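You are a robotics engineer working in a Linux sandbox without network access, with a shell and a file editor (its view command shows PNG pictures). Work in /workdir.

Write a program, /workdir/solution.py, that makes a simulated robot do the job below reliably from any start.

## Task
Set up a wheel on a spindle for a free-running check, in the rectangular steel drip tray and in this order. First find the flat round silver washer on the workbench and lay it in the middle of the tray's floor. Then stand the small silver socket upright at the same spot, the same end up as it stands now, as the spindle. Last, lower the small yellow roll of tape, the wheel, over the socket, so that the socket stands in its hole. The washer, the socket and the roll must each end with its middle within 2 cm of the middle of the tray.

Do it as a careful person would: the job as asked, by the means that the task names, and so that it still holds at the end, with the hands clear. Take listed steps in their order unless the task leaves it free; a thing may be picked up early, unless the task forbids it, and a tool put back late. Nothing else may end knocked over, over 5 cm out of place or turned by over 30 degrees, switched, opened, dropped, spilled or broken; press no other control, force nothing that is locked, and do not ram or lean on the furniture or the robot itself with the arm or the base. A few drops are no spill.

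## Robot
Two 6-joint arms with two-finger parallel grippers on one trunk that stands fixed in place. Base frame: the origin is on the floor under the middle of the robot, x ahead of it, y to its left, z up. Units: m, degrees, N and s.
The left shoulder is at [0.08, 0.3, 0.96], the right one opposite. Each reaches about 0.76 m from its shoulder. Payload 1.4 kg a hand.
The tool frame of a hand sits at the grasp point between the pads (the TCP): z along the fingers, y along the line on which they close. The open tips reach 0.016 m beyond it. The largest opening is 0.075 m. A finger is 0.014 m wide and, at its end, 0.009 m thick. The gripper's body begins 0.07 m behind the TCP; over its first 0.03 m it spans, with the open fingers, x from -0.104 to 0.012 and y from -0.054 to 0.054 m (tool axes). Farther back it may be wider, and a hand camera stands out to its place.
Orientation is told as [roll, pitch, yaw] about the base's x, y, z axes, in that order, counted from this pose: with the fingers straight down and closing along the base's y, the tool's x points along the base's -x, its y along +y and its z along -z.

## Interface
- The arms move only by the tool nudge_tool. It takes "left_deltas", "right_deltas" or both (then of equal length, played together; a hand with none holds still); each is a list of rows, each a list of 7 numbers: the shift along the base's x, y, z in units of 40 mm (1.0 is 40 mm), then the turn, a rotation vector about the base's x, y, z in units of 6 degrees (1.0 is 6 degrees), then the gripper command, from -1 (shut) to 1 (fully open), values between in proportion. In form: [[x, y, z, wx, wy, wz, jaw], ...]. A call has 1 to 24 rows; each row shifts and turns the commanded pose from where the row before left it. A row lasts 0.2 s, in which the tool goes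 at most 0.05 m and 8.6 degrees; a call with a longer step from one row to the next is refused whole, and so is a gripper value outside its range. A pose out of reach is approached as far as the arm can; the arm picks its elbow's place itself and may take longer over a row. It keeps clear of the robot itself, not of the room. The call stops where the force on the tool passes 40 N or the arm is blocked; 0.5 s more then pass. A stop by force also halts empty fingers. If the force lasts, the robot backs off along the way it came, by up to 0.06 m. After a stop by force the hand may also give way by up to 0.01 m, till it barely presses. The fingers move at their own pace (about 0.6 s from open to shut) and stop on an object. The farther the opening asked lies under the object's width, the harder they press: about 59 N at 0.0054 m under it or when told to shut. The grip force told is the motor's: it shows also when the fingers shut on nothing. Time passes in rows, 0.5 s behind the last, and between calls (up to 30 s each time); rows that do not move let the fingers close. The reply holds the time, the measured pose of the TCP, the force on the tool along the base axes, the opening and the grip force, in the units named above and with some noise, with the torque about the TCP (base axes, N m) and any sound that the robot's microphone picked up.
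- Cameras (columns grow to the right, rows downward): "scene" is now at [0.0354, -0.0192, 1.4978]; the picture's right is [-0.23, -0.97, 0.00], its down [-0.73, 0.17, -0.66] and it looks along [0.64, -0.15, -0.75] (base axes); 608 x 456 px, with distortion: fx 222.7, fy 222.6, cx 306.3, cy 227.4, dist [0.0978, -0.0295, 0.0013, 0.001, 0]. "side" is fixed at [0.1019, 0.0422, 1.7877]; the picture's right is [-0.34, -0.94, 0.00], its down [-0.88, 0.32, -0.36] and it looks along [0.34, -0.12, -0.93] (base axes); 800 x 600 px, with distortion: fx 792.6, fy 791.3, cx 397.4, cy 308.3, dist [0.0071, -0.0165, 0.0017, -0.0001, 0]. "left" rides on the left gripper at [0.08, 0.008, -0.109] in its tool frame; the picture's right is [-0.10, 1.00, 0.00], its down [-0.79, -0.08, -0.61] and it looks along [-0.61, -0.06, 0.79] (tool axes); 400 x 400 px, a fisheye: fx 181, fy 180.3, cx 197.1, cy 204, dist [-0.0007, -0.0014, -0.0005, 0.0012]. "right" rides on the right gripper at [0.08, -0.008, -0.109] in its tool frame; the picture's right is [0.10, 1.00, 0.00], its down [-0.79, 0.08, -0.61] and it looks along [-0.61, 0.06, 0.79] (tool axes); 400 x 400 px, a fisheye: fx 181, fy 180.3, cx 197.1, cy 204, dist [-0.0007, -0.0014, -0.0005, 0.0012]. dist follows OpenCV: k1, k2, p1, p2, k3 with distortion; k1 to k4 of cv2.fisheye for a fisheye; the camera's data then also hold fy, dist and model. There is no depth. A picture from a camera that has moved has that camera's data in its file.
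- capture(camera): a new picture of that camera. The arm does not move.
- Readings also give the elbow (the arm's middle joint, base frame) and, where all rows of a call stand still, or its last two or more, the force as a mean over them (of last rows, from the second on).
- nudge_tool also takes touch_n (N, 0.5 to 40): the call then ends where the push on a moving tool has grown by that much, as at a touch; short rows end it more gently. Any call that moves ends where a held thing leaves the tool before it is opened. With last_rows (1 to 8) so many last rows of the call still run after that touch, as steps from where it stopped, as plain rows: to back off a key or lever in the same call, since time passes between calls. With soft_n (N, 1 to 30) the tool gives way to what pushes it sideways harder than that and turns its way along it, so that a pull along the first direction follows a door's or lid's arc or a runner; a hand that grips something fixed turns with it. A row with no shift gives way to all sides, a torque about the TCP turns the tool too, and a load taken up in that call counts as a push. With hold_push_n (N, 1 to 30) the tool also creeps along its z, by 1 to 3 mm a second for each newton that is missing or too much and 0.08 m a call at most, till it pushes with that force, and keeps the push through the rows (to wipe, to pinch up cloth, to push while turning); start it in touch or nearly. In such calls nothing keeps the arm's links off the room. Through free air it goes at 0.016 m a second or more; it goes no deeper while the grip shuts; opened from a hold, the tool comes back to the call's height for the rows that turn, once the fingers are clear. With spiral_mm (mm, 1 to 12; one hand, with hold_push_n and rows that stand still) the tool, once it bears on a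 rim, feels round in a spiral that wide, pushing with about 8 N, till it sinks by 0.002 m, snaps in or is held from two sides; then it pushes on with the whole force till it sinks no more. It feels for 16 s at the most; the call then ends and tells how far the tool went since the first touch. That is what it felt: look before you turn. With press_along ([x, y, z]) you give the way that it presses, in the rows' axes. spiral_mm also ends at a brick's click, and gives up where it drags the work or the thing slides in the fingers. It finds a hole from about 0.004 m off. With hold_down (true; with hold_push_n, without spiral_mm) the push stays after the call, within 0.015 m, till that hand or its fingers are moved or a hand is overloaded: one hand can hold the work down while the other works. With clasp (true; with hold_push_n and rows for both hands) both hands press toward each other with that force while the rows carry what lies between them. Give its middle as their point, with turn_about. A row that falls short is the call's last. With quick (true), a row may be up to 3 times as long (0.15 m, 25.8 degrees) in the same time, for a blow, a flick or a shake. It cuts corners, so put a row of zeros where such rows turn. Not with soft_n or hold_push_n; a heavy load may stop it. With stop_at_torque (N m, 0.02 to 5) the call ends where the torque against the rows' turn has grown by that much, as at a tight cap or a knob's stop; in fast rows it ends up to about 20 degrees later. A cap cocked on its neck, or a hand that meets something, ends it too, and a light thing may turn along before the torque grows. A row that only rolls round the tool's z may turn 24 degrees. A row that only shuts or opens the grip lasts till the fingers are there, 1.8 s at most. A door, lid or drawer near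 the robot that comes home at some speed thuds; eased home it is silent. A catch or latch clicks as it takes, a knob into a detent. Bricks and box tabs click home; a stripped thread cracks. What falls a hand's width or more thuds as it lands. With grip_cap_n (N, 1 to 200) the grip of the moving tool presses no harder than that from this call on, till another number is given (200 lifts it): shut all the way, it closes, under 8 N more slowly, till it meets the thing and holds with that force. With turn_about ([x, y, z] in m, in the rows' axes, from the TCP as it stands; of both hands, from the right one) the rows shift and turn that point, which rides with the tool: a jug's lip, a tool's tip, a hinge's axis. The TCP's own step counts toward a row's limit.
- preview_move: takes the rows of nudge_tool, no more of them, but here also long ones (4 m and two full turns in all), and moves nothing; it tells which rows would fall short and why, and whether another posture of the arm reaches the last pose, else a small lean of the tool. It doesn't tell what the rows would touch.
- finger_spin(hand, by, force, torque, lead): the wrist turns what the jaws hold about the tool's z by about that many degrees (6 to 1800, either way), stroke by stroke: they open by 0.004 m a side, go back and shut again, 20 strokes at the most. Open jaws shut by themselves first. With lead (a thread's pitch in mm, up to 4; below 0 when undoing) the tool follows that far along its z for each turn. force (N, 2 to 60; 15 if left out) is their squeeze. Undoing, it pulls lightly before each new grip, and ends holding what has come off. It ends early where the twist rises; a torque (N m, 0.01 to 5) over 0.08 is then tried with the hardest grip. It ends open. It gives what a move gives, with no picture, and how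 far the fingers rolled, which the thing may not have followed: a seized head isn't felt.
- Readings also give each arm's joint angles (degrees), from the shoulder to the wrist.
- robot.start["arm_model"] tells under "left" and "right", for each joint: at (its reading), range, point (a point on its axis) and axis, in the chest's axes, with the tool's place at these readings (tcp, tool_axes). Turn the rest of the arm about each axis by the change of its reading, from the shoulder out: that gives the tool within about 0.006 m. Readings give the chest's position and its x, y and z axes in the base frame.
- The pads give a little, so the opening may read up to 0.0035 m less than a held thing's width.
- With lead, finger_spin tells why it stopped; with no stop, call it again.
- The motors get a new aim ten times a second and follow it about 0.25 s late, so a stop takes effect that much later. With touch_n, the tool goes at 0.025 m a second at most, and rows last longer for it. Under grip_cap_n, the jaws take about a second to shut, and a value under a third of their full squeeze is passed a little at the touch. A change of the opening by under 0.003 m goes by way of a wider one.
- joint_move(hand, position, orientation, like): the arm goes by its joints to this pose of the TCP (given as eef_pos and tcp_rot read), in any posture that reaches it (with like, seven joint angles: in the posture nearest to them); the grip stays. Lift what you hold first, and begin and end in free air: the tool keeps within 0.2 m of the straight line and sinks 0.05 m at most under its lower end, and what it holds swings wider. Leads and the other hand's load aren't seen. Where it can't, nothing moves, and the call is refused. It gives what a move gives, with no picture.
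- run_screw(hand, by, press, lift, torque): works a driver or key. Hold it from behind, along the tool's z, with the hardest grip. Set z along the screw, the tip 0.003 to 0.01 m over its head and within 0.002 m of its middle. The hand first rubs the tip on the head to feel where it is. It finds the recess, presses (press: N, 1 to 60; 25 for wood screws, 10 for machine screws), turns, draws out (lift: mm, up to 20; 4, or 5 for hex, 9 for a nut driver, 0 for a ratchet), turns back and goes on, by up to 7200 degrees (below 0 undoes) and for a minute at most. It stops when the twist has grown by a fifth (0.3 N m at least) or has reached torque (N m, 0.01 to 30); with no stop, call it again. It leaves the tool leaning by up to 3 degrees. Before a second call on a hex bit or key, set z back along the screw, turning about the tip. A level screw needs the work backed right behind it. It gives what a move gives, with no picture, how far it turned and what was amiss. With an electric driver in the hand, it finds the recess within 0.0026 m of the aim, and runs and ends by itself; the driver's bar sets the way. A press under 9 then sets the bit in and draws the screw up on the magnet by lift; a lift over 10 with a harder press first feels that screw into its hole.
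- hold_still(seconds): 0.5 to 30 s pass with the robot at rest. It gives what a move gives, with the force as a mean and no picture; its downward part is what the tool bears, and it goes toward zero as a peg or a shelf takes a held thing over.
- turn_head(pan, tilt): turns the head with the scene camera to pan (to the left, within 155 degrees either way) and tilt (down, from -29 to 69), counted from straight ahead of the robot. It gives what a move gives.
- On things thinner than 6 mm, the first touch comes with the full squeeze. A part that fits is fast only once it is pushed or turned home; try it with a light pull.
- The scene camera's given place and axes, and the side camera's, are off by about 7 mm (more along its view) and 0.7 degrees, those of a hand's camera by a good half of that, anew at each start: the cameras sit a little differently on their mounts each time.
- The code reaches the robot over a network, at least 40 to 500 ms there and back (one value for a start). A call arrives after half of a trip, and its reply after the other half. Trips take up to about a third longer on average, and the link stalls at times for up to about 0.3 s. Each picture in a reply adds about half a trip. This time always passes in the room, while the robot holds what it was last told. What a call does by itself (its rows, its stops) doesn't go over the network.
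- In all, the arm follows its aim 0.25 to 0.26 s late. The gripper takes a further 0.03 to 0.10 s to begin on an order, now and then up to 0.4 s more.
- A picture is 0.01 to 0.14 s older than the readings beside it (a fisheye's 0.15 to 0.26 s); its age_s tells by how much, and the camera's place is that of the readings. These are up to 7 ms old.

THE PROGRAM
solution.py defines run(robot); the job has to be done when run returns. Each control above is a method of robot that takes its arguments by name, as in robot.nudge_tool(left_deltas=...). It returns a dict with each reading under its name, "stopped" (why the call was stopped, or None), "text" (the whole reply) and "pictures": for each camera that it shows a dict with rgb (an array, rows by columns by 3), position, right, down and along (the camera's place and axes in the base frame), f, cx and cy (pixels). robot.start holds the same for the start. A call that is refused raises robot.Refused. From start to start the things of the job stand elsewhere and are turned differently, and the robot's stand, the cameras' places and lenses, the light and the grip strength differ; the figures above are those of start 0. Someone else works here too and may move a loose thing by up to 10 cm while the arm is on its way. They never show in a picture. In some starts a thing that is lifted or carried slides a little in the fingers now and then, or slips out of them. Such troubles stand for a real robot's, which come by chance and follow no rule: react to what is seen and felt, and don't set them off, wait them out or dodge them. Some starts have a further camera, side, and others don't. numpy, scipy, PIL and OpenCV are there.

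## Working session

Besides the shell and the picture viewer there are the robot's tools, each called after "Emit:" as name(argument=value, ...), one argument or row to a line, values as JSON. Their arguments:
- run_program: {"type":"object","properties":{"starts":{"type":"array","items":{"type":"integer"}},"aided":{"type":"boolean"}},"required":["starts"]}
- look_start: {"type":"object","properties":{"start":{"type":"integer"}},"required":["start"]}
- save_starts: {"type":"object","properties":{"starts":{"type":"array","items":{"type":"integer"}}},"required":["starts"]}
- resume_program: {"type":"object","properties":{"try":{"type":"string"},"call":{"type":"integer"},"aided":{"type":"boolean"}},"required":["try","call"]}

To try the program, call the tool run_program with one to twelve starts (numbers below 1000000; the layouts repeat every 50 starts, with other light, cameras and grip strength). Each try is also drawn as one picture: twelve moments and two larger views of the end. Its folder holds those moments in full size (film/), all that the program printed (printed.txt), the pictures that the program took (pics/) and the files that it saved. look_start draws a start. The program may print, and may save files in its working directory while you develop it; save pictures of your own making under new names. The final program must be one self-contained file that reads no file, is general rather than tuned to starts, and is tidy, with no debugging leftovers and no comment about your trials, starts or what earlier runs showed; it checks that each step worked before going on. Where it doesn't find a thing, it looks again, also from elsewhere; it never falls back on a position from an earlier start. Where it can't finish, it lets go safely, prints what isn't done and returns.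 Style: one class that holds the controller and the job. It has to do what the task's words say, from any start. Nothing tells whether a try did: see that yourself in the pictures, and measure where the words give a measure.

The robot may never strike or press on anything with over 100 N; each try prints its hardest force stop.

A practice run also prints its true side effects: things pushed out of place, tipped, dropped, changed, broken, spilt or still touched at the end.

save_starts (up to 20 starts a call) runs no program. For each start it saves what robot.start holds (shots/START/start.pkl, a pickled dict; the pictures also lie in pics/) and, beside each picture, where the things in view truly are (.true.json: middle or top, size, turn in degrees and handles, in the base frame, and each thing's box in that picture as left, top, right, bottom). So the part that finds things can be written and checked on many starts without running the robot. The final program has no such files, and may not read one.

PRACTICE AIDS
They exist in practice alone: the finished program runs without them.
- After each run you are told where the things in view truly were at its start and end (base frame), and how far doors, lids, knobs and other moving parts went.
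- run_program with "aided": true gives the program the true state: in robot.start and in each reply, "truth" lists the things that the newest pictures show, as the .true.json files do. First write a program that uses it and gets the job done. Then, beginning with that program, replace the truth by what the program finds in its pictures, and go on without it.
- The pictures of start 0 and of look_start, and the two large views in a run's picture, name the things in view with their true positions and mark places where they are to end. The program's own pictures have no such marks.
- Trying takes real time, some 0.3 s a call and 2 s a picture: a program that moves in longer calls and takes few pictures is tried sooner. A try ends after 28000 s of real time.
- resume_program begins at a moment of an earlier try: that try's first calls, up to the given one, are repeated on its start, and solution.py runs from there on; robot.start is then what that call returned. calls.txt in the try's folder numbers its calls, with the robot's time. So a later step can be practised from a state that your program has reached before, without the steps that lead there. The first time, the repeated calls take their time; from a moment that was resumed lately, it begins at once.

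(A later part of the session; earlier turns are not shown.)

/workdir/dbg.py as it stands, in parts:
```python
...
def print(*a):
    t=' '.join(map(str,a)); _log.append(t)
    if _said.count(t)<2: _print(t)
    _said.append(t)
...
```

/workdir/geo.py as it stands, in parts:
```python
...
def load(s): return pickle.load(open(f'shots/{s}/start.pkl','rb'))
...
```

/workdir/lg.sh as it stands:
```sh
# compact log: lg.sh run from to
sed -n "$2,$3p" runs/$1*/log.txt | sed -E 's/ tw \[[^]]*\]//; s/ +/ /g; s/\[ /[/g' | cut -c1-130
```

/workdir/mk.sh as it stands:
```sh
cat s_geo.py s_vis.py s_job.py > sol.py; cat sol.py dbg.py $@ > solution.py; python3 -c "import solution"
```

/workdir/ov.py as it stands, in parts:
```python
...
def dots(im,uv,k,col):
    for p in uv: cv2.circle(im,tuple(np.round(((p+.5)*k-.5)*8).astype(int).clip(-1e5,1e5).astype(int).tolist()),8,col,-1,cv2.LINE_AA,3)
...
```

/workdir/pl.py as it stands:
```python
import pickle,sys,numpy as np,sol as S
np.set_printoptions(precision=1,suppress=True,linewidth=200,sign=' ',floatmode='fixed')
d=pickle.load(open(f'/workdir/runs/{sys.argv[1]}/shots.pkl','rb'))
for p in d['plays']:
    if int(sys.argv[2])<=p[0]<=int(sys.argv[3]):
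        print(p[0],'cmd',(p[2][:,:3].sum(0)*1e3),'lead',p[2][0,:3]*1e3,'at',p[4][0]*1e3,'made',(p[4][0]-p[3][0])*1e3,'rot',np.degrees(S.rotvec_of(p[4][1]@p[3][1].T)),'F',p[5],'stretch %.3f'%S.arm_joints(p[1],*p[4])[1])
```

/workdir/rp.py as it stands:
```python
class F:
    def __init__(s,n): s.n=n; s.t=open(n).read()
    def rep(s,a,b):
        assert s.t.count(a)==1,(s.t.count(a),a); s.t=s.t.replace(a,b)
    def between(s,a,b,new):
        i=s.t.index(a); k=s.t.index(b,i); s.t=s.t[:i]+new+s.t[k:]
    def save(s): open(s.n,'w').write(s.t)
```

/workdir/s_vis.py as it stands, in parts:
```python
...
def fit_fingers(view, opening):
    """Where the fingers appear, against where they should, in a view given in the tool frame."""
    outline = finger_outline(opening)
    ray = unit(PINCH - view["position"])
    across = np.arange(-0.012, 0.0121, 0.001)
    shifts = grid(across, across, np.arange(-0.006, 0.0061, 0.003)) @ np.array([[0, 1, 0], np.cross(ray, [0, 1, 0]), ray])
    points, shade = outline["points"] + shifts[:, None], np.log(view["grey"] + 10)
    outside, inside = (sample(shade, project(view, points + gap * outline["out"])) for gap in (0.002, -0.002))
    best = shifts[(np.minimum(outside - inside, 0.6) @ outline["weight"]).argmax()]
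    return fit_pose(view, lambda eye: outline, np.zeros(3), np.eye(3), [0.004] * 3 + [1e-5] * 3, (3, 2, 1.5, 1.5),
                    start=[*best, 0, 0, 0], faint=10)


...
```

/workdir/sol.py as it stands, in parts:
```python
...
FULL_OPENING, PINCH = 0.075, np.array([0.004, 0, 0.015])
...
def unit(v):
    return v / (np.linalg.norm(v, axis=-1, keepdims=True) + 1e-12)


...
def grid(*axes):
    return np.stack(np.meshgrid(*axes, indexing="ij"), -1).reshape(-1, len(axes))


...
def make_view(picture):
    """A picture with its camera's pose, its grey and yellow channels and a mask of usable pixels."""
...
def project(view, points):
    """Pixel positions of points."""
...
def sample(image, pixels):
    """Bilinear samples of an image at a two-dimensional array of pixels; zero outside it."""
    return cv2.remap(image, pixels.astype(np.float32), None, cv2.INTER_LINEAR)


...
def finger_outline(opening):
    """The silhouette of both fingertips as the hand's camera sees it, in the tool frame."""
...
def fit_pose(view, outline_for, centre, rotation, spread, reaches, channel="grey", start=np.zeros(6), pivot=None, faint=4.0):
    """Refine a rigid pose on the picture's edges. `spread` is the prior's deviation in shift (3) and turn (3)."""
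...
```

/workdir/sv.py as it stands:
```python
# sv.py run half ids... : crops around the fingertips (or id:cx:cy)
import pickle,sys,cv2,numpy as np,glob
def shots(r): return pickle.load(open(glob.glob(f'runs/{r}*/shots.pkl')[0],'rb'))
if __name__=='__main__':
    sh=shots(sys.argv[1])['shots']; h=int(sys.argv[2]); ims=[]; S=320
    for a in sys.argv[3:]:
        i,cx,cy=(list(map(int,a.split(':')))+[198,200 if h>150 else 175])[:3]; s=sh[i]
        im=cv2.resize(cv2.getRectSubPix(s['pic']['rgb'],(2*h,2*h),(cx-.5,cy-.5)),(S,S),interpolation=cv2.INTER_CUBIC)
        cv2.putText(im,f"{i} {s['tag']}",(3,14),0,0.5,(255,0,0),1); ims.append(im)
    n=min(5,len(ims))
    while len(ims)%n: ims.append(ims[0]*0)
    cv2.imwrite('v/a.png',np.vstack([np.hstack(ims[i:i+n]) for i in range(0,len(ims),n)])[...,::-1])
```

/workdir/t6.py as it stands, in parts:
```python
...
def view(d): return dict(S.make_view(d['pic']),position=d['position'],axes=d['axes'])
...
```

Emit:
run_program(
  starts=[100,103,106,107,108,110,112,114,115,116,117,118],
  aided=true,
)

```text
start 100: the program ran to its end; ended at 329 s after 232 calls; force stops 0; side effects: none; picture: runs/026_start100/film.png
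truly, at the start (base frame, m): washer middle [0.5, -0.319, 0.851], turned 8.0 degrees; drip tray top [0.472, -0.105, 0.854], turned 83.0 degrees; socket middle [0.573, 0.161, 0.864], turned 10.0 degrees; insulating tape middle [0.457, 0.182, 0.859], turned -55.0 degrees; drip tray middle [0.472, -0.105, 0.875], turned 83.0 degrees; sponge middle [0.69, 0.37, 0.866]; filter bowl middle [0.69, 0.225, 0.91], turned -90.0 degrees; nut middle [0.742, 0.49, 0.868], turned -50.0 degrees; metal sleeve middle [0.69, -0.185, 0.905], turned -78.0 degrees; scouring pad middle [0.695, -0.405, 0.855]; filter bowl middle [0.8, 0.24, 0.91], turned -90.0 degrees; steel parts dish middle [0.75, 0.51, 0.871], turned -90.0 degrees; metal sleeve middle [0.75, -0.275, 0.905], turned -88.0 degrees
truly, at the end (base frame, m): washer middle [0.479, -0.112, 0.855], turned 109.0 degrees; drip tray top [0.472, -0.105, 0.854], turned 83.0 degrees; socket middle [0.478, -0.108, 0.871], turned -15.0 degrees; insulating tape middle [0.479, -0.11, 0.863], turned -64.0 degrees
truly, parts that move: sander trigger turns from 0 (shut) to 6 (open) degrees: -0 at the start, -0 to -0 on the way, -0 at the end; tare key slides from 0 (shut) to 2 (open) mm: -0 at the start, -0 to -0 on the way, -0 at the end
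Setback: the right hand met something on its way down.
Setback: the washer is no longer where it was.
Setback: the right hand met something on its way down.
Setback: the fingers missed the washer.
Setback: the right arm stopped in row 9 (right hand): the held thing left the tool; the commanded pose is now the measured one.
The wheel is on its spindle.

start 103: the program ran to its end; ended at 168 s after 101 calls; force stops 0; side effects: none; picture: runs/026_start103/film.png
truly, at the start (base frame, m): washer middle [0.577, -0.336, 0.851], turned 159.0 degrees; drip tray top [0.523, -0.051, 0.854], turned 84.0 degrees; socket middle [0.503, 0.172, 0.864], turned 143.0 degrees; insulating tape middle [0.443, 0.251, 0.859], turned -90.0 degrees; filter bowl middle [0.74, 0.325, 0.91], turned -90.0 degrees; drip tray middle [0.523, -0.051, 0.875], turned 84.0 degrees; sponge middle [0.74, 0.47, 0.866]; dust cap middle [0.77, -0.58, 0.858], turned -90.0 degrees
truly, at the end (base frame, m): washer middle [0.523, -0.052, 0.855], turned 173.0 degrees; drip tray top [0.523, -0.051, 0.854], turned 84.0 degrees; socket middle [0.525, -0.053, 0.871], turned 133.0 degrees; insulating tape middle [0.527, -0.055, 0.863], turned -99.0 degrees
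truly, parts that move: sander trigger turns from 0 (shut) to 6 (open) degrees: -0 at the start, -0 to -0 on the way, -0 at the end
The wheel is on its spindle.

start 106: the program ran to its end; ended at 363 s after 229 calls; force stops 0; side effects: none; picture: runs/026_start106/film.png
truly, at the start (base frame, m): washer middle [0.582, -0.318, 0.851], turned -159.0 degrees; drip tray top [0.528, -0.125, 0.854], turned 100.0 degrees; socket middle [0.616, 0.225, 0.864], turned -76.0 degrees; insulating tape middle [0.484, 0.185, 0.859], turned -117.0 degrees; drip tray middle [0.528, -0.125, 0.875], turned 100.0 degrees; filter bowl middle [0.74, 0.275, 0.91], turned -90.0 degrees; sponge middle [0.74, 0.42, 0.866]; scouring pad middle [0.745, -0.355, 0.855]
truly, at the end (base frame, m): washer middle [0.533, -0.125, 0.855], turned -147.0 degrees; drip tray top [0.528, -0.125, 0.854], turned 100.0 degrees; socket middle [0.536, -0.123, 0.871], turned -99.0 degrees; insulating tape middle [0.533, -0.124, 0.863], turned -166.0 degrees
truly, parts that move: sander trigger turns from 0 (shut) to 6 (open) degrees: -0 at the start, -0 to -0 on the way, -0 at the end; tare key slides from 0 (shut) to 2 (open) mm: -0 at the start, -0 to -0 on the way, -0 at the end
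Setback: the right hand did not get where it was sent.
Setback: the socket has left its place.
The wheel is on its spindle.

start 107: the program ran to its end; ended at 215 s after 138 calls; force stops 0; side effects: none; picture: runs/026_start107/film.png
truly, at the start (base frame, m): washer middle [0.377, -0.21, 0.851], turned 59.0 degrees; drip tray top [0.516, 0.028, 0.854], turned -90.0 degrees; socket middle [0.609, 0.345, 0.864], turned -9.0 degrees; insulating tape middle [0.498, 0.245, 0.859], turned -8.0 degrees; drip tray middle [0.516, 0.028, 0.875], turned -90.0 degrees; scouring pad middle [0.695, -0.255, 0.855]; filter bowl middle [0.69, 0.375, 0.91], turned -90.0 degrees; sponge middle [0.69, 0.52, 0.866]; filter housing middle [0.755, 0.165, 0.995], turned -86.0 degrees; metal sleeve middle [0.75, -0.125, 0.905], turned -88.0 degrees; metal sleeve middle [0.69, -0.035, 0.905], turned -78.0 degrees; dust cap middle [0.72, -0.53, 0.858], turned -90.0 degrees; filter bowl middle [0.8, 0.39, 0.91], turned -90.0 degrees
truly, at the end (base frame, m): washer middle [0.519, 0.026, 0.855], turned 59.0 degrees; drip tray top [0.516, 0.028, 0.854], turned -90.0 degrees; socket middle [0.521, 0.027, 0.871], turned -24.0 degrees; insulating tape middle [0.522, 0.027, 0.863], turned 7.0 degrees
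Setback: the tape is no longer where it was.
The wheel is on its spindle.

start 108: the program ran to its end; ended at 244 s after 157 calls; force stops 0; side effects: none; picture: runs/026_start108/film.png
truly, at the start (base frame, m): washer middle [0.565, -0.204, 0.851], turned -72.0 degrees; drip tray top [0.594, 0.043, 0.854], turned -97.0 degrees; socket middle [0.748, 0.291, 0.864], turned -19.0 degrees; insulating tape middle [0.554, 0.27, 0.859], turned -22.0 degrees; drip tray middle [0.594, 0.043, 0.875], turned -97.0 degrees
truly, at the end (base frame, m): washer middle [0.598, 0.041, 0.855], turned -71.0 degrees; drip tray top [0.594, 0.043, 0.854], turned -97.0 degrees; socket middle [0.598, 0.041, 0.871], turned -12.0 degrees; insulating tape middle [0.602, 0.04, 0.863], turned -25.0 degrees
Setback: the washer is no longer where it was.
Setback: the left hand did not get where it was sent.
Setback: the tape came down on something else.
The wheel is on its spindle.

start 110: the program ran to its end; ended at 210 s after 115 calls; force stops 0; side effects: none; picture: runs/026_start110/film.png
truly, at the start (base frame, m): washer middle [0.533, -0.33, 0.851], turned -69.0 degrees; drip tray top [0.473, -0.013, 0.854], turned -68.0 degrees; socket middle [0.449, 0.269, 0.864], turned 103.0 degrees; insulating tape middle [0.527, 0.246, 0.859], turned 119.0 degrees; filter bowl middle [0.69, 0.325, 0.91], turned -90.0 degrees; drip tray middle [0.473, -0.013, 0.875], turned -68.0 degrees; sponge middle [0.69, 0.47, 0.866]; dust cap middle [0.72, -0.58, 0.858], turned -90.0 degrees; filter bowl middle [0.8, 0.34, 0.91], turned -90.0 degrees; scouring pad middle [0.695, -0.305, 0.855]; filter housing middle [0.755, 0.115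, 0.995], turned -86.0 degrees; nut middle [0.742, 0.59, 0.868], turned -50.0 degrees
truly, at the end (base frame, m): washer middle [0.475, -0.016, 0.855], turned -42.0 degrees; drip tray top [0.473, -0.013, 0.854], turned -68.0 degrees; socket middle [0.473, -0.017, 0.871], turned 81.0 degrees; insulating tape middle [0.471, -0.014, 0.863], turned 89.0 degrees
truly, parts that move: sander trigger turns from 0 (shut) to 6 (open) degrees: -0 at the start, -0 to -0 on the way, -0 at the end
The wheel is on its spindle.

start 112: the program ran to its end; ended at 232 s after 119 calls; force stops 0; side effects: none; picture: runs/026_start112/film.png
truly, at the start (base frame, m): washer middle [0.504, -0.236, 0.851], turned -111.0 degrees; drip tray top [0.486, -0.06, 0.854], turned 78.0 degrees; socket middle [0.601, 0.212, 0.864], turned 56.0 degrees; insulating tape middle [0.518, 0.187, 0.859], turned -83.0 degrees; drip tray middle [0.486, -0.06, 0.875], turned 78.0 degrees; filter bowl middle [0.69, 0.325, 0.91], turned -90.0 degrees; scouring pad middle [0.695, -0.305, 0.855]; sponge middle [0.69, 0.47, 0.866]; metal sleeve middle [0.69, -0.085, 0.905], turned -78.0 degrees; metal sleeve middle [0.75, -0.175, 0.905], turned -88.0 degrees; filter bowl middle [0.8, 0.34, 0.91], turned -90.0 degrees; filter housing middle [0.755, 0.115, 0.995], turned -86.0 degrees; dust cap middle [0.72, -0.58, 0.858], turned -90.0 degrees
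truly, at the end (base frame, m): washer middle [0.485, -0.062, 0.855], turned 173.0 degrees; drip tray top [0.486, -0.06, 0.854], turned 78.0 degrees; socket middle [0.488, -0.062, 0.871], turned 29.0 degrees; insulating tape middle [0.487, -0.061, 0.863], turned -89.0 degrees
truly, parts that move: sander trigger turns from 0 (shut) to 6 (open) degrees: -0 at the start, -0 to -0 on the way, -0 at the end
The wheel is on its spindle.

start 114: the program ran to its end; ended at 454 s after 275 calls; force stops 0; side effects: none; picture: runs/026_start114/film.png
truly, at the start (base frame, m): washer middle [0.496, -0.346, 0.851], turned 112.0 degrees; drip tray top [0.424, -0.105, 0.854], turned 92.0 degrees; socket middle [0.546, 0.228, 0.864], turned 106.0 degrees; insulating tape middle [0.466, 0.191, 0.859], turned 124.0 degrees; filter bowl middle [0.64, 0.325, 0.91], turned -90.0 degrees; sponge middle [0.64, 0.47, 0.866]; dust cap middle [0.67, -0.58, 0.858], turned -90.0 degrees; filter bowl middle [0.75, 0.34, 0.91], turned -90.0 degrees; filter housing middle [0.705, 0.115, 0.995], turned -86.0 degrees; scouring pad middle [0.645, -0.305, 0.855]; drip tray middle [0.424, -0.105, 0.875], turned 92.0 degrees; nut middle [0.692, 0.59, 0.868], turned -50.0 degrees; steel parts dish middle [0.7, 0.61, 0.871], turned -90.0 degrees; nut middle [0.712, 0.609, 0.868], turned -70.0 degrees
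truly, at the end (base frame, m): washer middle [0.421, -0.107, 0.855], turned 134.0 degrees; drip tray top [0.424, -0.105, 0.854], turned 91.0 degrees; socket middle [0.423, -0.106, 0.871], turned 148.0 degrees; insulating tape middle [0.422, -0.105, 0.863], turned 118.0 degrees; sponge middle [0.64, 0.47, 0.866]; dust cap middle [0.67, -0.58, 0.858], turned -90.0 degrees
truly, parts that move: sander trigger turns from 0 (shut) to 6 (open) degrees: -0 at the start, -0 to -0 on the way, -0 at the end
Setback: the washer has left its place.
The wheel is on its spindle.

start 115: the program ran to its end; ended at 182 s after 110 calls; force stops 0; side effects: none; picture: runs/026_start115/film.png
truly, at the start (base frame, m): washer middle [0.444, -0.385, 0.851], turned 148.0 degrees; drip tray top [0.425, -0.095, 0.854], turned 178.0 degrees; socket middle [0.494, 0.28, 0.864], turned -59.0 degrees; insulating tape middle [0.501, 0.122, 0.859], turned -141.0 degrees; filter bowl middle [0.64, 0.325, 0.91], turned -90.0 degrees; sponge middle [0.64, 0.47, 0.866]; dust cap middle [0.67, -0.58, 0.858], turned -90.0 degrees; filter bowl middle [0.75, 0.34, 0.91], turned -90.0 degrees; filter housing middle [0.705, 0.115, 0.995], turned -86.0 degrees; scouring pad middle [0.645, -0.305, 0.855]; drip tray middle [0.425, -0.095, 0.875], turned 178.0 degrees; steel parts dish middle [0.7, 0.61, 0.871], turned -90.0 degrees; tare key middle [0.83, 0.395, 0.872], slid to -0.0 (shut 0.0, open 0.002)
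truly, at the end (base frame, m): washer middle [0.425, -0.095, 0.855], turned -168.0 degrees; drip tray top [0.425, -0.095, 0.854], turned 178.0 degrees; socket middle [0.422, -0.094, 0.871], turned -108.0 degrees; insulating tape middle [0.425, -0.094, 0.863], turned -174.0 degrees; sponge middle [0.64, 0.47, 0.866]; dust cap middle [0.67, -0.58, 0.858], turned -90.0 degrees
truly, parts that move: tare key slides from 0 (shut) to 2 (open) mm: -0 at the start, -0 to -0 on the way, -0 at the end; sander trigger turns from 0 (shut) to 6 (open) degrees: -0 at the start, -0 to -0 on the way, -0 at the end
The wheel is on its spindle.

start 116: the program ran to its end; ended at 178 s after 112 calls; force stops 0; side effects: none; picture: runs/026_start116/film.png
truly, at the start (base frame, m): washer middle [0.464, -0.249, 0.851], turned -107.0 degrees; drip tray top [0.481, -0.019, 0.854], turned 78.0 degrees; socket middle [0.532, 0.318, 0.864], turned 14.0 degrees; insulating tape middle [0.443, 0.231, 0.859], turned -31.0 degrees; drip tray middle [0.481, -0.019, 0.875], turned 78.0 degrees; filter bowl middle [0.69, 0.375, 0.91], turned -90.0 degrees; scouring pad middle [0.695, -0.255, 0.855]; sponge middle [0.69, 0.52, 0.866]; filter housing middle [0.755, 0.165, 0.995], turned -86.0 degrees; dust cap middle [0.72, -0.53, 0.858], turned -90.0 degrees; metal sleeve middle [0.75, -0.125, 0.905], turned -88.0 degrees; metal sleeve middle [0.69, -0.035, 0.905], turned -78.0 degrees; filter bowl middle [0.8, 0.39, 0.91], turned -90.0 degrees
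truly, at the end (base frame, m): washer middle [0.486, -0.023, 0.855], turned -64.0 degrees; drip tray top [0.481, -0.019, 0.854], turned 78.0 degrees; socket middle [0.484, -0.021, 0.871], turned -27.0 degrees; insulating tape middle [0.484, -0.02, 0.863], turned 14.0 degrees
truly, parts that move: sander trigger turns from 0 (shut) to 6 (open) degrees: -0 at the start, -0 to -0 on the way, -0 at the end
Setback: the tape is no longer where it was.
The wheel is on its spindle.

start 117: the program ran to its end; ended at 262 s after 166 calls; force stops 0; side effects: none; picture: runs/026_start117/film.png
truly, at the start (base frame, m): washer middle [0.435, -0.325, 0.851], turned 129.0 degrees; drip tray top [0.521, -0.048, 0.854], turned -101.0 degrees; socket middle [0.638, 0.332, 0.864], turned 176.0 degrees; insulating tape middle [0.574, 0.335, 0.859], turned 154.0 degrees; drip tray middle [0.521, -0.048, 0.875], turned -101.0 degrees; scouring pad middle [0.745, -0.255, 0.855]; filter bowl middle [0.74, 0.375, 0.91], turned -90.0 degrees; sponge middle [0.74, 0.52, 0.866]; metal sleeve middle [0.74, -0.035, 0.905], turned -78.0 degrees; filter housing middle [0.805, 0.165, 0.995], turned -86.0 degrees; metal sleeve middle [0.8, -0.125, 0.905], turned -88.0 degrees; dust cap middle [0.77, -0.53, 0.858], turned -90.0 degrees
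truly, at the end (base frame, m): washer middle [0.528, -0.052, 0.855], turned 172.0 degrees; drip tray top [0.521, -0.048, 0.854], turned -101.0 degrees; socket middle [0.529, -0.049, 0.871], turned 138.0 degrees; insulating tape middle [0.528, -0.052, 0.863], turned 134.0 degrees
Setback: the washer is no longer where it was.
The wheel is on its spindle.

start 118: the program ran to its end; ended at 199 s after 132 calls; force stops 0; side effects: none; picture: runs/026_start118/film.png
truly, at the start (base frame, m): washer middle [0.538, -0.339, 0.851], turned -159.0 degrees; drip tray top [0.549, 0.02, 0.854], turned -91.0 degrees; socket middle [0.635, 0.341, 0.864], turned 16.0 degrees; insulating tape middle [0.515, 0.253, 0.859], turned -95.0 degrees; drip tray middle [0.549, 0.02, 0.875], turned -91.0 degrees; filter bowl middle [0.74, 0.375, 0.91], turned -90.0 degrees; sponge middle [0.74, 0.52, 0.866]; dust cap middle [0.77, -0.53, 0.858], turned -90.0 degrees; filter housing middle [0.805, 0.165, 0.995], turned -86.0 degrees
truly, at the end (base frame, m): washer middle [0.554, 0.02, 0.855], turned -153.0 degrees; drip tray top [0.549, 0.02, 0.854], turned -91.0 degrees; socket middle [0.557, 0.018, 0.871], turned -1.0 degrees; insulating tape middle [0.554, 0.017, 0.863], turned -99.0 degrees
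truly, parts that move: sander trigger turns from 0 (shut) to 6 (open) degrees: -0 at the start, -0 to -0 on the way, -0 at the end; tare key slides from 0 (shut) to 2 (open) mm: -0 at the start, -0 to -0 on the way, -0 at the end
The wheel is on its spindle.
```

```bash
cd /workdir && sh lg.sh 026_start100 5 48
```

```text
[6] route washer right cost 0.0 head/lean -3/20 25/20 tray
[9] #1 r [443.4 -123.8 982.0] b [-6.3 -7.0 12.5] w 75.0 tray 0.86 0.91 
[9] route washer right cost 0.0 head/lean -3/20 25/20 tray
[12] #2 r [507.3 -316.4 947.0] b [-6.1 -0.6 12.8] w 38.0 tray 0.91 0.52 
[12] washer r0.04 q 0.65 [506.5 -318.7 851.2] err [0.1 -0.5 0.2] tilt 0
[14] #3 r [507.6 -318.6 883.0] b [-5.4 -0.7 13.4] w 38.0 tray 0.90 0.42 
[14] washer follow q 0.67 [506.3 -318.1 851.2] err [-0.1 0.1 0.2] tilt 0
[19] sink True at [0.2 0.1 11.9] short [5.2]
[20] #4 r [505.5 -318.7 867.4] b [-5.1 -1.5 1.3] w 38.0 tray 0.91 0.42 TOUCH -12.2
[20] washer follow q 0.24 0.74 [493.9 -318.3 851.2] err [-12.4 -0.1 0.2] tilt 0
[30] sink True at [0.4 0.1 -0.0] short [1.0 1.8 1.0 2.6]
[31] #5 r [494.1 -314.4 867.4] b [-4.0 2.2 1.6] w 38.0 tray 0.70 0.41 TOUCH -0.3
[31] washer follow q 0.63 [493.9 -314.4 851.2] err [-12.5 3.8 0.2] tilt 0
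[32] shut: w 22.8 F 10.6
[34] #6 r [498.1 -315.8 950.4] b [-1.7 0.6 5.9] w 22.8 tray 0.84 0.54 
[34] held q off [5.9 15.6] err [-8.6 1.6 4.7] tilt 1
[34] route washer right cost 0.0 head/lean - 25/20 tray
[36] #7 r [478.4 -101.6 955.1] b [-5.5 -6.1 12.6] w 22.8 tray 0.90 0.73 
[36] held q off [5.9 15.6] err [-11.3 -7.2 12.3] tilt 0
[40] #8 r [477.3 -103.1 883.7] b [-5.4 -5.3 11.3] w 22.8 tray 0.75 0.57 
[40] held q off [5.9 15.6] err [-10.4 -7.8 12.0] tilt 0
[44] sink True at [0.2 0.8 9.8] short [4.5]
[47] #9 r [472.1 -106.0 944.9] b [-6.0 -4.6 12.1] w 37.7 tray 0.89 0.75 
[47] washer r0.015 q 0.72 [487.8 -95.8 855.2] err [0.2 0.5 0.2] tilt 0
[47] put done q 0.72
[47] route washer right cost 0.0 head/lean 26/20 25/20 tray
[50] #10 r [486.4 -99.4 953.2] b [-5.3 -6.7 12.4] w 37.7 tray 0.90 0.73 
[50] washer r0.04 q 0.75 [487.9 -95.5 855.2] err [0.2 0.9 0.2] tilt 0
[52] #11 r [487.7 -96.5 887.3] b [-4.2 -7.4 12.1] w 37.7 tray 0.71 0.54 
[52] washer follow q 0.62 [489.5 -95.0 855.2] err [1.8 1.3 0.2] tilt 0
[56] sink True at [0.0 -0.5 12.4] short [4.4]
Setback: the right hand met something on its way down.
[62] survey tray [478.6 -103.6 850.0] 83.2
[62] tape [463.0 187.0 859.5] err [0.2 3.7 0.5] tilt 0
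[62] socket [580.0 166.0 864.0] err [1.1 3.4 0.0] tilt 0
[62] route washer right cost 0.5 head/lean 5/20 5/20 tray
[65] #14 r [446.5 -122.5 980.1] b [-4.6 -5.8 12.5] w 37.6 tray 0.87 0.88 
[65] route washer right cost 0.5 head/lean 5/24 5/24 tray
[68] #15 r [486.4 -92.0 951.0] b [-6.5 -2.7 11.7] w 37.6 tray 0.86 0.76 
[68] washer r0.04 q 0.72 [490.0 -95.2 855.2] err [0.5 -0.6 0.2] tilt 0
[70] #16 r [488.3 -93.7 890.2] b [-5.9 -2.5 11.3] w 37.6 tray 0.80 0.54 
[70] washer follow q 0.09 0.09 NONE [490.0 -95.2 855.2] err [56.6 -38.5 0.2] tilt 0
Setback: the washer is no longer where it was.
[71] route washer right cost 0.5 head/lean 45/20 45/20 tray
```

```bash
cd /workdir && grep -n "Setback" runs/026_start106/log.txt runs/026_start108/log.txt runs/026_start114/log.txt
```

```text
runs/026_start106/log.txt:82:Setback: the right hand did not get where it was sent.
runs/026_start106/log.txt:100:Setback: the socket has left its place.
runs/026_start108/log.txt:12:Setback: the washer is no longer where it was.
runs/026_start108/log.txt:49:Setback: the left hand did not get where it was sent.
runs/026_start108/log.txt:91:Setback: the tape came down on something else.
runs/026_start114/log.txt:117:Setback: the washer has left its place.
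```

```bash
cd /workdir && cat > ln.py <<'E'
import sys,glob,pickle,numpy as np
np.set_printoptions(precision=1,suppress=True,linewidth=200,sign=' ',floatmode='fixed')
for f in sorted(sum([glob.glob(f'runs/{r}*/shots.pkl') for r in sys.argv[1:]],[])):
    sh=pickle.load(open(f,'rb'))['shots']; out=[]
    for h,n in(('right',[.08,-.008,-.109]),('left',[.08,.008,-.109])):
        L=[]
        for s in sh:
            if s['cam']==h:
                a=s['after']['arms'][h]; t=f"{(a.lens-n)*1e3} {a.lens_support:.2f}"
                if t not in L: L.append(t)
        out.append(h[0]+' '+' > '.join(L))
    print(f.split('/')[1][4:],' | '.join(out).replace('  ',' '))
E
python3 ln.py 026 025_start8[0-5]
```

```text
start80 r [ 2.3 0.9 0.9] 0.77 | l [-1.2 1.8 1.4] 0.78
start81 r [-0.8 -0.6 1.5] 0.73 > [-0.8 -0.6 1.3] 0.91 | l [-2.1 1.5 0.4] 0.70
start82 r [-0.4 -1.4 -2.0] 0.77 | l [-4.5 -0.6 -1.9] 0.74 > [-4.1 -0.6 -2.8] 0.83
start83 r [ 3.3 -5.2 -1.6] 0.77 | l [-0.1 0.4 -4.3] 0.74 > [-0.0 0.3 -4.7] 0.77
start84 r [ 2.8 0.2 -1.4] 0.79 | l [ 3.0 6.1 -7.0] 0.63 > [ 3.0 6.0 -8.0] 0.68 > [ 3.1 6.1 -6.6] 0.70 > [ 3.5 6.4 -9.1] 0.77
start85 r [ 2.4 0.6 -3.2] 0.72 > [ 2.8 0.7 -4.1] 0.78 | l [-4.9 0.9 0.8] 0.64 > [-4.5 0.9 0.5] 0.71 > [-4.2 1.0 -0.3] 0.77Traceback (most recent call last):
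  File "/workdir/ln.py", line 9, in <module>
    a=s['after']['arms'][h]; t=f"{(a.lens-n)*1e3} {a.lens_support:.2f}"
      ~^^^^^^^^^
KeyError: 'after'
```

```bash
cd /workdir && sed -i "s/if s\['cam'\]==h:/if s['cam']==h and 'after' in s:/" ln.py && python3 ln.py 026 | cut -c1-200; cat > ff.py <<'E'
# ff.py run ids: finger outline with the fitted lens (green) and with the nominal one (red)
import sys,cv2,numpy as np,sol as S,ov
from sv import shots
ims=[]
for a in sys.argv[1:]:
    if '_' in a: sh=shots(a)['shots']; continue
    s=sh[int(a)]; h=s['cam']; arm=s['after']['arms'][h]; v=S.make_view(s['pic']); k=4
    im=cv2.resize(s['pic']['rgb'],None,fx=k,fy=k,interpolation=cv2.INTER_CUBIC)
    P=S.finger_outline(s['st'][h+'_grip_width'])['points']
    for lens,col in((arm.lens,(0,255,0)),(np.array([.08,.008 if h=='left' else -.008,-.109]),(255,0,0))):
        ov.dots(im,S.project(dict(v,position=lens,axes=arm.lens_axes),P),k,col)
    ims.append(im[130*k:250*k,130*k:265*k])
cv2.imwrite('v/a.png',np.hstack(ims)[...,::-1])
E
python3 ff.py 026_start100 1 2 4
```

```text
start100 r [-2.7 0.7 3.7] 0.00 > [ 0.6 -1.0 -0.6] 0.51 > [ 2.3 -1.1 -6.4] 0.72 > [ 3.2 -1.2 -10.4] 0.74 > [ 3.7 -1.3 -11.2] 0.86 | l [ 3.2 4.9 -0.6] 0.72 > [ 4.1 5.0 -2.2] 0.75 > [ 3.9 5.0 -1.8] 0.77
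start103 r [ 0.8 1.2 3.3] 0.72 > [ 0.7 1.5 4.2] 0.83 | l [-2.1 -1.8 5.4] 0.66 > [-1.4 -1.7 4.6] 0.81
start106 r [-0.8 2.9 -0.7] 0.67 > [-0.8 2.7 -0.4] 0.77 | l [ 0.1 0.4 -2.3] 0.80
start107 r [ 3.5 3.3 0.6] 0.74 > [ 3.9 3.3 -0.1] 0.82 | l [-6.8 2.9 7.8] 0.73 > [-6.5 3.0 8.3] 0.82
start108 r [-1.4 1.4 -4.9] 0.69 > [-0.2 1.4 -7.3] 0.77 | l [-2.6 -0.6 7.0] 0.67 > [-2.3 -0.6 7.5] 0.76
start110 r [ 0.7 1.6 -1.9] 0.78 | l [-1.6 4.9 5.3] 0.68 > [-1.4 4.8 5.5] 0.87
start112 r [-4.2 1.1 1.9] 0.75 | l [-1.3 0.5 -0.9] 0.69 > [-0.7 0.4 -1.3] 0.87
start114 r [-1.4 2.1 -5.6] 0.73 > [-0.9 2.2 -6.9] 0.85 | l [-0.6 3.8 0.7] 0.49 > [-0.5 3.7 2.0] 0.73 > [-1.0 3.6 2.7] 0.78
start115 r [-2.2 -1.1 -0.1] 0.61 > [-1.9 -1.1 -0.6] 0.72 > [-2.0 -1.1 -0.4] 0.74 | l [ 0.6 -0.0 -0.7] 0.00 > [-5.6 -1.1 9.1] 0.83
start116 r [-4.7 -1.0 1.5] 0.84 | l [-3.9 4.5 0.7] 0.69 > [-3.4 4.5 0.5] 0.82
start117 r [ 2.1 0.3 -5.6] 0.79 | l [-5.7 0.3 4.6] 0.46 > [-5.8 0.1 7.4] 0.76
start118 r [-1.5 -0.5 -2.0] 0.74 > [-0.8 -0.6 -3.8] 0.81 | l [-1.0 -2.4 3.1] 0.66 > [-1.0 -2.4 3.8] 0.78
```

View /workdir/v/a.png

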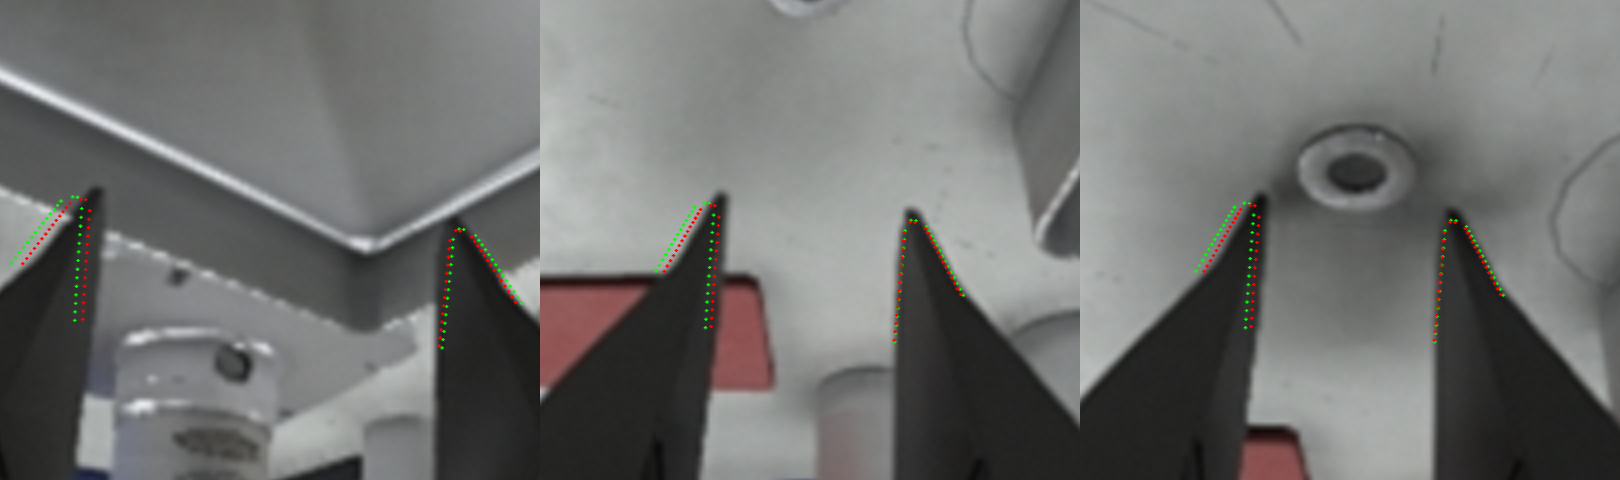

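```bash
cd /workdir && cat > fg.py <<'E'
import sys,glob,pickle,os,numpy as np,sol as S
from sol import *
np.set_printoptions(precision=1,suppress=True,linewidth=200,sign=' ',floatmode='fixed')
if not os.path.exists('fg.pkl'):
    D=[]
    for f in sorted(sum([glob.glob(f'runs/{r}*/shots.pkl') for r in('024','025','026')],[])):
        sh=pickle.load(open(f,'rb'))['shots']
        for h,n in(('right',[.08,-.008,-.109]),('left',[.08,.008,-.109])):
            L=[(s['pic'],s['st'][h+'_grip_width'],s['before']['arms'][h].lens_axes) for s in sh if s['cam']==h and not s['before']['held']][:6]
            n0=[s for s in sh if s['cam']==h][0]['before']['arms'][h].lens
            D.append((f.split('/')[1][4:]+h[0],n0,L))
    pickle.dump(D,open('fg.pkl','wb'))
D=pickle.load(open('fg.pkl','rb'))
def mk(depths,spread,reaches):
  def ff(view, opening):
    outline = finger_outline(opening)
    ray = unit(PINCH - view["position"])
    across = np.arange(-0.012, 0.0121, 0.001)
    shifts = grid(across, across, depths) @ np.array([[0, 1, 0], np.cross(ray, [0, 1, 0]), ray])
    points, shade = outline["points"] + shifts[:, None], np.log(view["grey"] + 10)
    outside, inside = (sample(shade, project(view, points + gap * outline["out"])) for gap in (0.002, -0.002))
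    best = shifts[(np.minimum(outside - inside, 0.6) @ outline["weight"]).argmax()]
    return fit_pose(view, lambda eye: outline, np.zeros(3), np.eye(3), [spread] * 3 + [1e-5] * 3, reaches, start=[*best, 0, 0, 0], faint=10)
  return ff
if __name__=='__main__':
  for nm,ff in(('old',S.fit_fingers),('wide',mk(np.arange(-.018,.0181,.003),.01,(3,2,1.5,1.5))),('wide20',mk(np.arange(-.018,.0181,.003),.02,(3,2,1.5,1.5)))):
    R=[];E=[];SUP=[];bad=[]
    for n,n0,L in D:
        F=[ff(dict(make_view(p),position=n0,axes=A),w) for p,w,A in L]
        C=np.array([f.centre for f in F])*1e3; s=np.array([f.support for f in F]); ray=unit(PINCH-n0)
        m=np.median(C,0); R.append(m@ray); E.append([(C[0]-m)@ray,(C[1]-m)@ray,np.linalg.norm(np.cross(C[0]-m,ray))]); SUP.append(s[:2])
        for k in range(len(C)):
            if np.linalg.norm(C[k]-m)>4: bad.append(f'{n}#{k} {np.linalg.norm(C[k]-m):.0f} s{s[k]:.2f}')
    E=np.array(E);SUP=np.array(SUP)
    print(nm,'depth mean/sd/max',np.mean(R).round(1),np.std(R).round(1),np.abs(R).max().round(1),'first/second/across mean',E.mean(0),'sd',E.std(0),'support pct',np.percentile(SUP[:,0],[0,10,50])*100,np.percentile(SUP[:,1],[0,10,50])*100); print(bad)
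E
python3 fg.py
```

```text
old depth mean/sd/max -0.4 3.8 10.5 first/second/across mean [-0.2  0.0  0.3] sd [ 1.2  0.6  0.3] support pct [ 32.8  62.8  72.1] [ 39.2  57.7  76.8]
['start108l#0 4 s0.67', 'start115l#0 6 s0.40', 'start115l#5 9 s0.34']
wide depth mean/sd/max -0.0 5.0 15.8 first/second/across mean [-0.5  0.2  0.2] sd [ 0.7  0.5  0.1] support pct [ 50.1  66.8  72.7] [ 41.8  61.7  78.2]
['start81r#3 5 s0.36']
wide20 depth mean/sd/max 0.0 5.1 16.3 first/second/across mean [-0.5  0.2  0.2] sd [ 0.8  0.5  0.1] support pct [ 50.4  67.0  72.7] [ 41.7  61.6  78.1]
['start81r#3 6 s0.35']
```

```bash
cd /workdir && python3 - <<'E'
from rp import F
v=F('s_vis.py')
v.rep('''    across = np.arange(-0.012, 0.0121, 0.001)
    shifts = grid(across, across, np.arange(-0.006, 0.0061, 0.003)) @ np.array([[0, 1, 0], np.cross(ray, [0, 1, 0]), ray])
''','''    across, depths = np.arange(-14, 15) / 1000, np.arange(-21, 22, 3) / 1000
    shifts = grid(across, across, depths) @ np.array([[0, 1, 0], np.cross(ray, [0, 1, 0]), ray])
''')
v.rep('[0.004] * 3 + [1e-5] * 3','[0.01] * 3 + [1e-5] * 3')
v.save()
E
sh mk.sh; sh lg.sh 026_start106 72 104
```

```text
[106] held q off [4.8 7.8] err [-2.0 -0.2 -0.6] tilt 6
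[115] sink True at [7.3 2.7 -1.2] short [3.6 -1.1 -4.5 1.1 2.6]
[118] #25 r [535.9 -121.6 954.0] b [1.5 5.8 3.0] w 38.3 tray 0.88 0.79 
[118] socket r0.015 q 0.32 0.34 0.30 0.32 0.34 0.27 [541.5 -117.3 870.5] err [-1.2 2.0 -0.5] tilt 0
[118] put done q 0.32 0.34 0.30 0.32 0.34 0.27
[118] route tape right cost 11.5 head/lean 49/48 11/44 tray
[121] #26 r [482.9 184.2 956.6] b [1.4 5.4 -1.5] w 75.0 tray 0.00 0.00 
[121] tape r0.04 q 0.74 [490.2 192.6 859.5] err [1.7 4.0 0.5] tilt 0
[123] #27 r [484.6 187.7 899.6] b [1.4 5.4 -2.6] w 75.0 
[123] tape follow q 0.73 [489.5 192.9 859.5] err [0.9 4.3 0.5] tilt 0
Setback: the right hand did not get where it was sent.
[128] route tape right cost 13.3 head/lean 69/48 11/44 tray
[131] #28 r [509.0 -129.5 974.0] b [2.1 4.9 2.5] w 75.0 tray 0.89 0.91 
[131] route tape right cost 13.2 head/lean 69/48 11/44 tray
[136] #29 r [476.3 174.9 951.6] b [2.1 4.9 2.5] w 75.0 tray 0.00 0.00 
[136] tape r0.04 q 0.73 [490.6 194.6 859.5] err [2.0 6.0 0.5] tilt 0
[138] #30 r [484.8 183.4 897.4] b [2.1 4.9 -5.2] w 75.0 
[138] tape follow q 0.72 [491.0 193.6 859.5] err [2.5 5.0 0.5] tilt 0
[145] sink False at [-1.3 -1.9 -1.3] short [-1.8 4.3]
[146] #31 r [486.7 183.8 867.2] b [2.1 4.9 -2.8] w 75.0 
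[146] tape follow q 0.68 [491.4 194.4 859.5] err [2.9 5.8 0.5] tilt 0
[147] shut: w 60.7 F 28.0
[149] #32 r [475.2 170.2 955.6] b [2.1 4.9 -3.3] w 60.7 tray 0.00 0.00 
[149] held q 0.66 off [-2.1 13.3] err [3.6 4.3 0.3] tilt 0
[149] route tape right cost 5.3 head/lean - 11/44 tray
[151] #33 r [531.1 -119.3 961.3] b [1.3 5.8 2.7] w 60.7 tray 0.87 0.65 
[151] held q 0.68 off [-2.0 13.1] err [1.8 0.9 1.3] tilt 3
[151] socket r0.015 q 0.34 0.36 0.31 0.35 0.36 0.27 [543.1 -118.9 870.5] err [0.5 0.4 -0.5] tilt 0
Setback: the socket has left its place.
[152] route tape right cost 9.4 head/lean - -20/48 RELAY [480.0 -450.0 859.5]
[155] #34 r [472.2 -447.2 947.9] b [3.3 3.7 3.4] w 60.7 tray 0.89 0.33 
[155] held q 0.65 off [-2.9 15.5] err [3.1 -0.2 -0.3] tilt 2
[157] #35 r [470.0 -445.6 891.6] b [3.3 3.7 3.4] w 60.7 
```

```bash
cd /workdir && python3 pl.py 026_start106 122 127 | cut -c1-170; sh lg.sh 026_start108 42 50; sh lg.sh 026_start108 82 100; python3 pl.py 026_start108 55 64 | cut -c1-170
```

```text
122 cmd [  1.6   2.1 -56.5] lead [-0.2  0.2  0.0] at [ 483.2  182.3  902.2] made [  1.7   3.5 -55.9] rot [-0.0  0.1  0.1] F [4.8, 5.9, 2.2] stretch 0.495
124 cmd [-0.6 -1.4 -7.0] lead [ 0.1 -0.1  0.0] at [ 480.6  180.1  888.9] made [ -2.6  -2.2 -13.3] rot [-0.9  0.3  0.5] F [-3.4, -3.8, -0.7] stretch 0.492
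125 cmd [  3.7   2.1  10.2] lead [ 1.8  1.2  3.9] at [ 484.5  182.6  898.1] made [ 3.9  2.5  9.2] rot [ 0.9 -0.8 -0.2] F [-1.5, -1.6, -0.6] stretch 0.493
126 cmd [-2.3 -1.3 -2.9] lead [-0.3  0.3 -0.0] at [ 481.1  180.7  887.7] made [ -3.4  -1.9 -10.4] rot [-0.6  0.6  0.2] F [3.4, 3.2, -0.2] stretch 0.490
127 cmd [ 1.6  0.2  7.5] lead [ 0.2 -0.2  0.0] at [ 482.0  179.9  888.7] made [ 0.9 -0.8  1.0] rot [ 0.2  0.1 -0.4] F [2.6, 2.3, 0.4] stretch 0.490
[69] #14 l [720.6 305.3 958.0] b [-0.6 7.8 3.3] w 38.2 tray 0.98 0.21 
[69] socket r0.04 q 0.62 [750.8 300.8 864.0] err [0.4 1.3 0.0] tilt 0
[73] #15 l [732.8 301.8 908.2] b [-0.6 7.8 4.8] w 38.2 
[73] socket follow q 0.54 [752.2 299.6 864.0] err [1.8 0.1 0.0] tilt 0
[77] sink True at [0.9 -1.0 18.7] short [8.9 13.5]
[78] #16 l [743.0 300.3 894.4] b [-0.6 7.8 4.6] w 38.2 
[78] socket follow q 0.15 0.27 [750.5 296.0 864.0] err [0.1 -3.5 0.0] tilt 0
Setback: the left hand did not get where it was sent.
[81] route socket left cost 27.1 head/lean -10/56 5/52 tray
[128] #28 l [547.7 279.3 948.7] b [0.0 9.1 5.5] w 59.8 tray 0.92 0.76 
[128] held q 0.71 off [-0.9 9.4] err [-0.6 -0.2 0.4] tilt 1
[128] route tape left cost 3.8 head/lean - -15/44 tray
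[130] #29 l [590.7 55.0 951.5] b [-3.1 6.8 6.3] w 59.8 tray 0.86 0.62 
[130] held q 0.67 off [-1.1 9.9] err [-0.7 0.0 2.0] tilt 1
[130] socket r0.015 q 0.48 0.40 0.22 [601.4 49.8 870.5] err [1.6 -0.1 -0.5] tilt 0
[132] #30 l [594.1 54.4 916.6] b [-2.1 7.2 5.7] w 59.8 tray 0.87 0.60 
[132] held q 0.61 off [-1.2 11.4] err [0.9 -0.8 1.1] tilt 1
[138] sink True at [5.9 -4.0 42.4] short [7.1 11.6]
Setback: the tape came down on something else.
[139] route tape left cost 6.7 head/lean - -15/44 tray
[142] #31 l [591.6 51.8 950.5] b [-2.4 6.6 5.2] w 59.7 tray 0.85 0.61 
[142] held q 0.66 off [-0.9 9.6] err [-1.0 0.9 2.2] tilt 1
[142] socket r0.015 q 0.44 0.31 0.25 [601.5 50.3 870.5] err [1.7 0.3 -0.5] tilt 0
[144] #32 l [591.3 52.4 915.5] b [-2.9 6.0 5.9] w 59.7 tray 0.87 0.62 
[144] held q 0.61 off [-1.2 11.3] err [0.9 1.2 1.2] tilt 0
[153] sink True at [5.5 -3.2 1.1] short [0.8 -0.8 3.3 -4.6 -2.5 2.7]
[156] #33 l [594.0 51.8 949.6] b [-2.7 6.3 5.4] w 74.7 tray 0.87 0.70 
[156] tape r0.015 q 0.61 [605.2 49.0 863.5] err [1.5 0.0 0.5] tilt 0
55 cmd [-0.0 -2.9  5.2] lead [-0.8 -0.9  4.8] at [ 580.9   49.2  894.4] made [ 0.9 -1.0  0.4] rot [ 0.0  0.0 -0.1] F [0.1, 0.6, 0.1] stretch 0.475
56 cmd [  0.0  -0.8 -14.6] lead [ 0.2  0.2 -7.9] at [ 581.5   49.6  888.8] made [ 0.6  0.4 -5.6] rot [ 0.2 -0.4 -0.1] F [0.3, 0.6, 1.5] stretch 0.473
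57 cmd [-0.8 -1.5 -5.4] lead [-0.0 -0.0 -1.5] at [ 580.6   48.0  882.0] made [-0.9 -1.6 -6.8] rot [-0.5  0.6 -0.0] F [-3.9, -2.5, 1.0] stretch 0.473
58 cmd [ 0.8  1.3  2.4] lead [ 0.7  1.2  4.4] at [ 580.6   48.2  882.5] made [ 0.0  0.2  0.5] rot [-0.1 -0.1  0.1] F [0.1, -0.1, 1.2] stretch 0.473
59 cmd [-0.9 -0.1 -2.0] lead [-0.9 -0.1 -2.0] at [ 581.5   48.6  879.2] made [ 0.9  0.4 -3.3] rot [ 0.2 -0.5  0.1] F [6.0, 5.2, 1.5] stretch 0.471
60 cmd [ 0.0  0.0  0.0] lead [ 0.0  0.0  0.0] at [ 582.2   48.6  878.2] made [ 0.7  0.0 -1.0] rot [ 0.0 -0.4 -0.3] F [1.4, 0.6, 1.0] stretch 0.470
61 cmd [  2.0   1.6  94.3] lead [  2.0   1.6  11.5] at [ 580.6   45.3  961.3] made [-1.6 -3.3 83.1] rot [-0.3  0.4 -0.0] F [-2.3, -1.1, -1.8] stretch 0.494
64 cmd [-334.7 -622.9   36.0] lead [-1.5 -3.8 -0.4] at [ 248.6 -574.4 1005.3] made [-332.0 -619.7   44.0] rot [ 14.6  30.0 -56.4] F [-2.0, 3.7, -1.7] stretch 0.390
```

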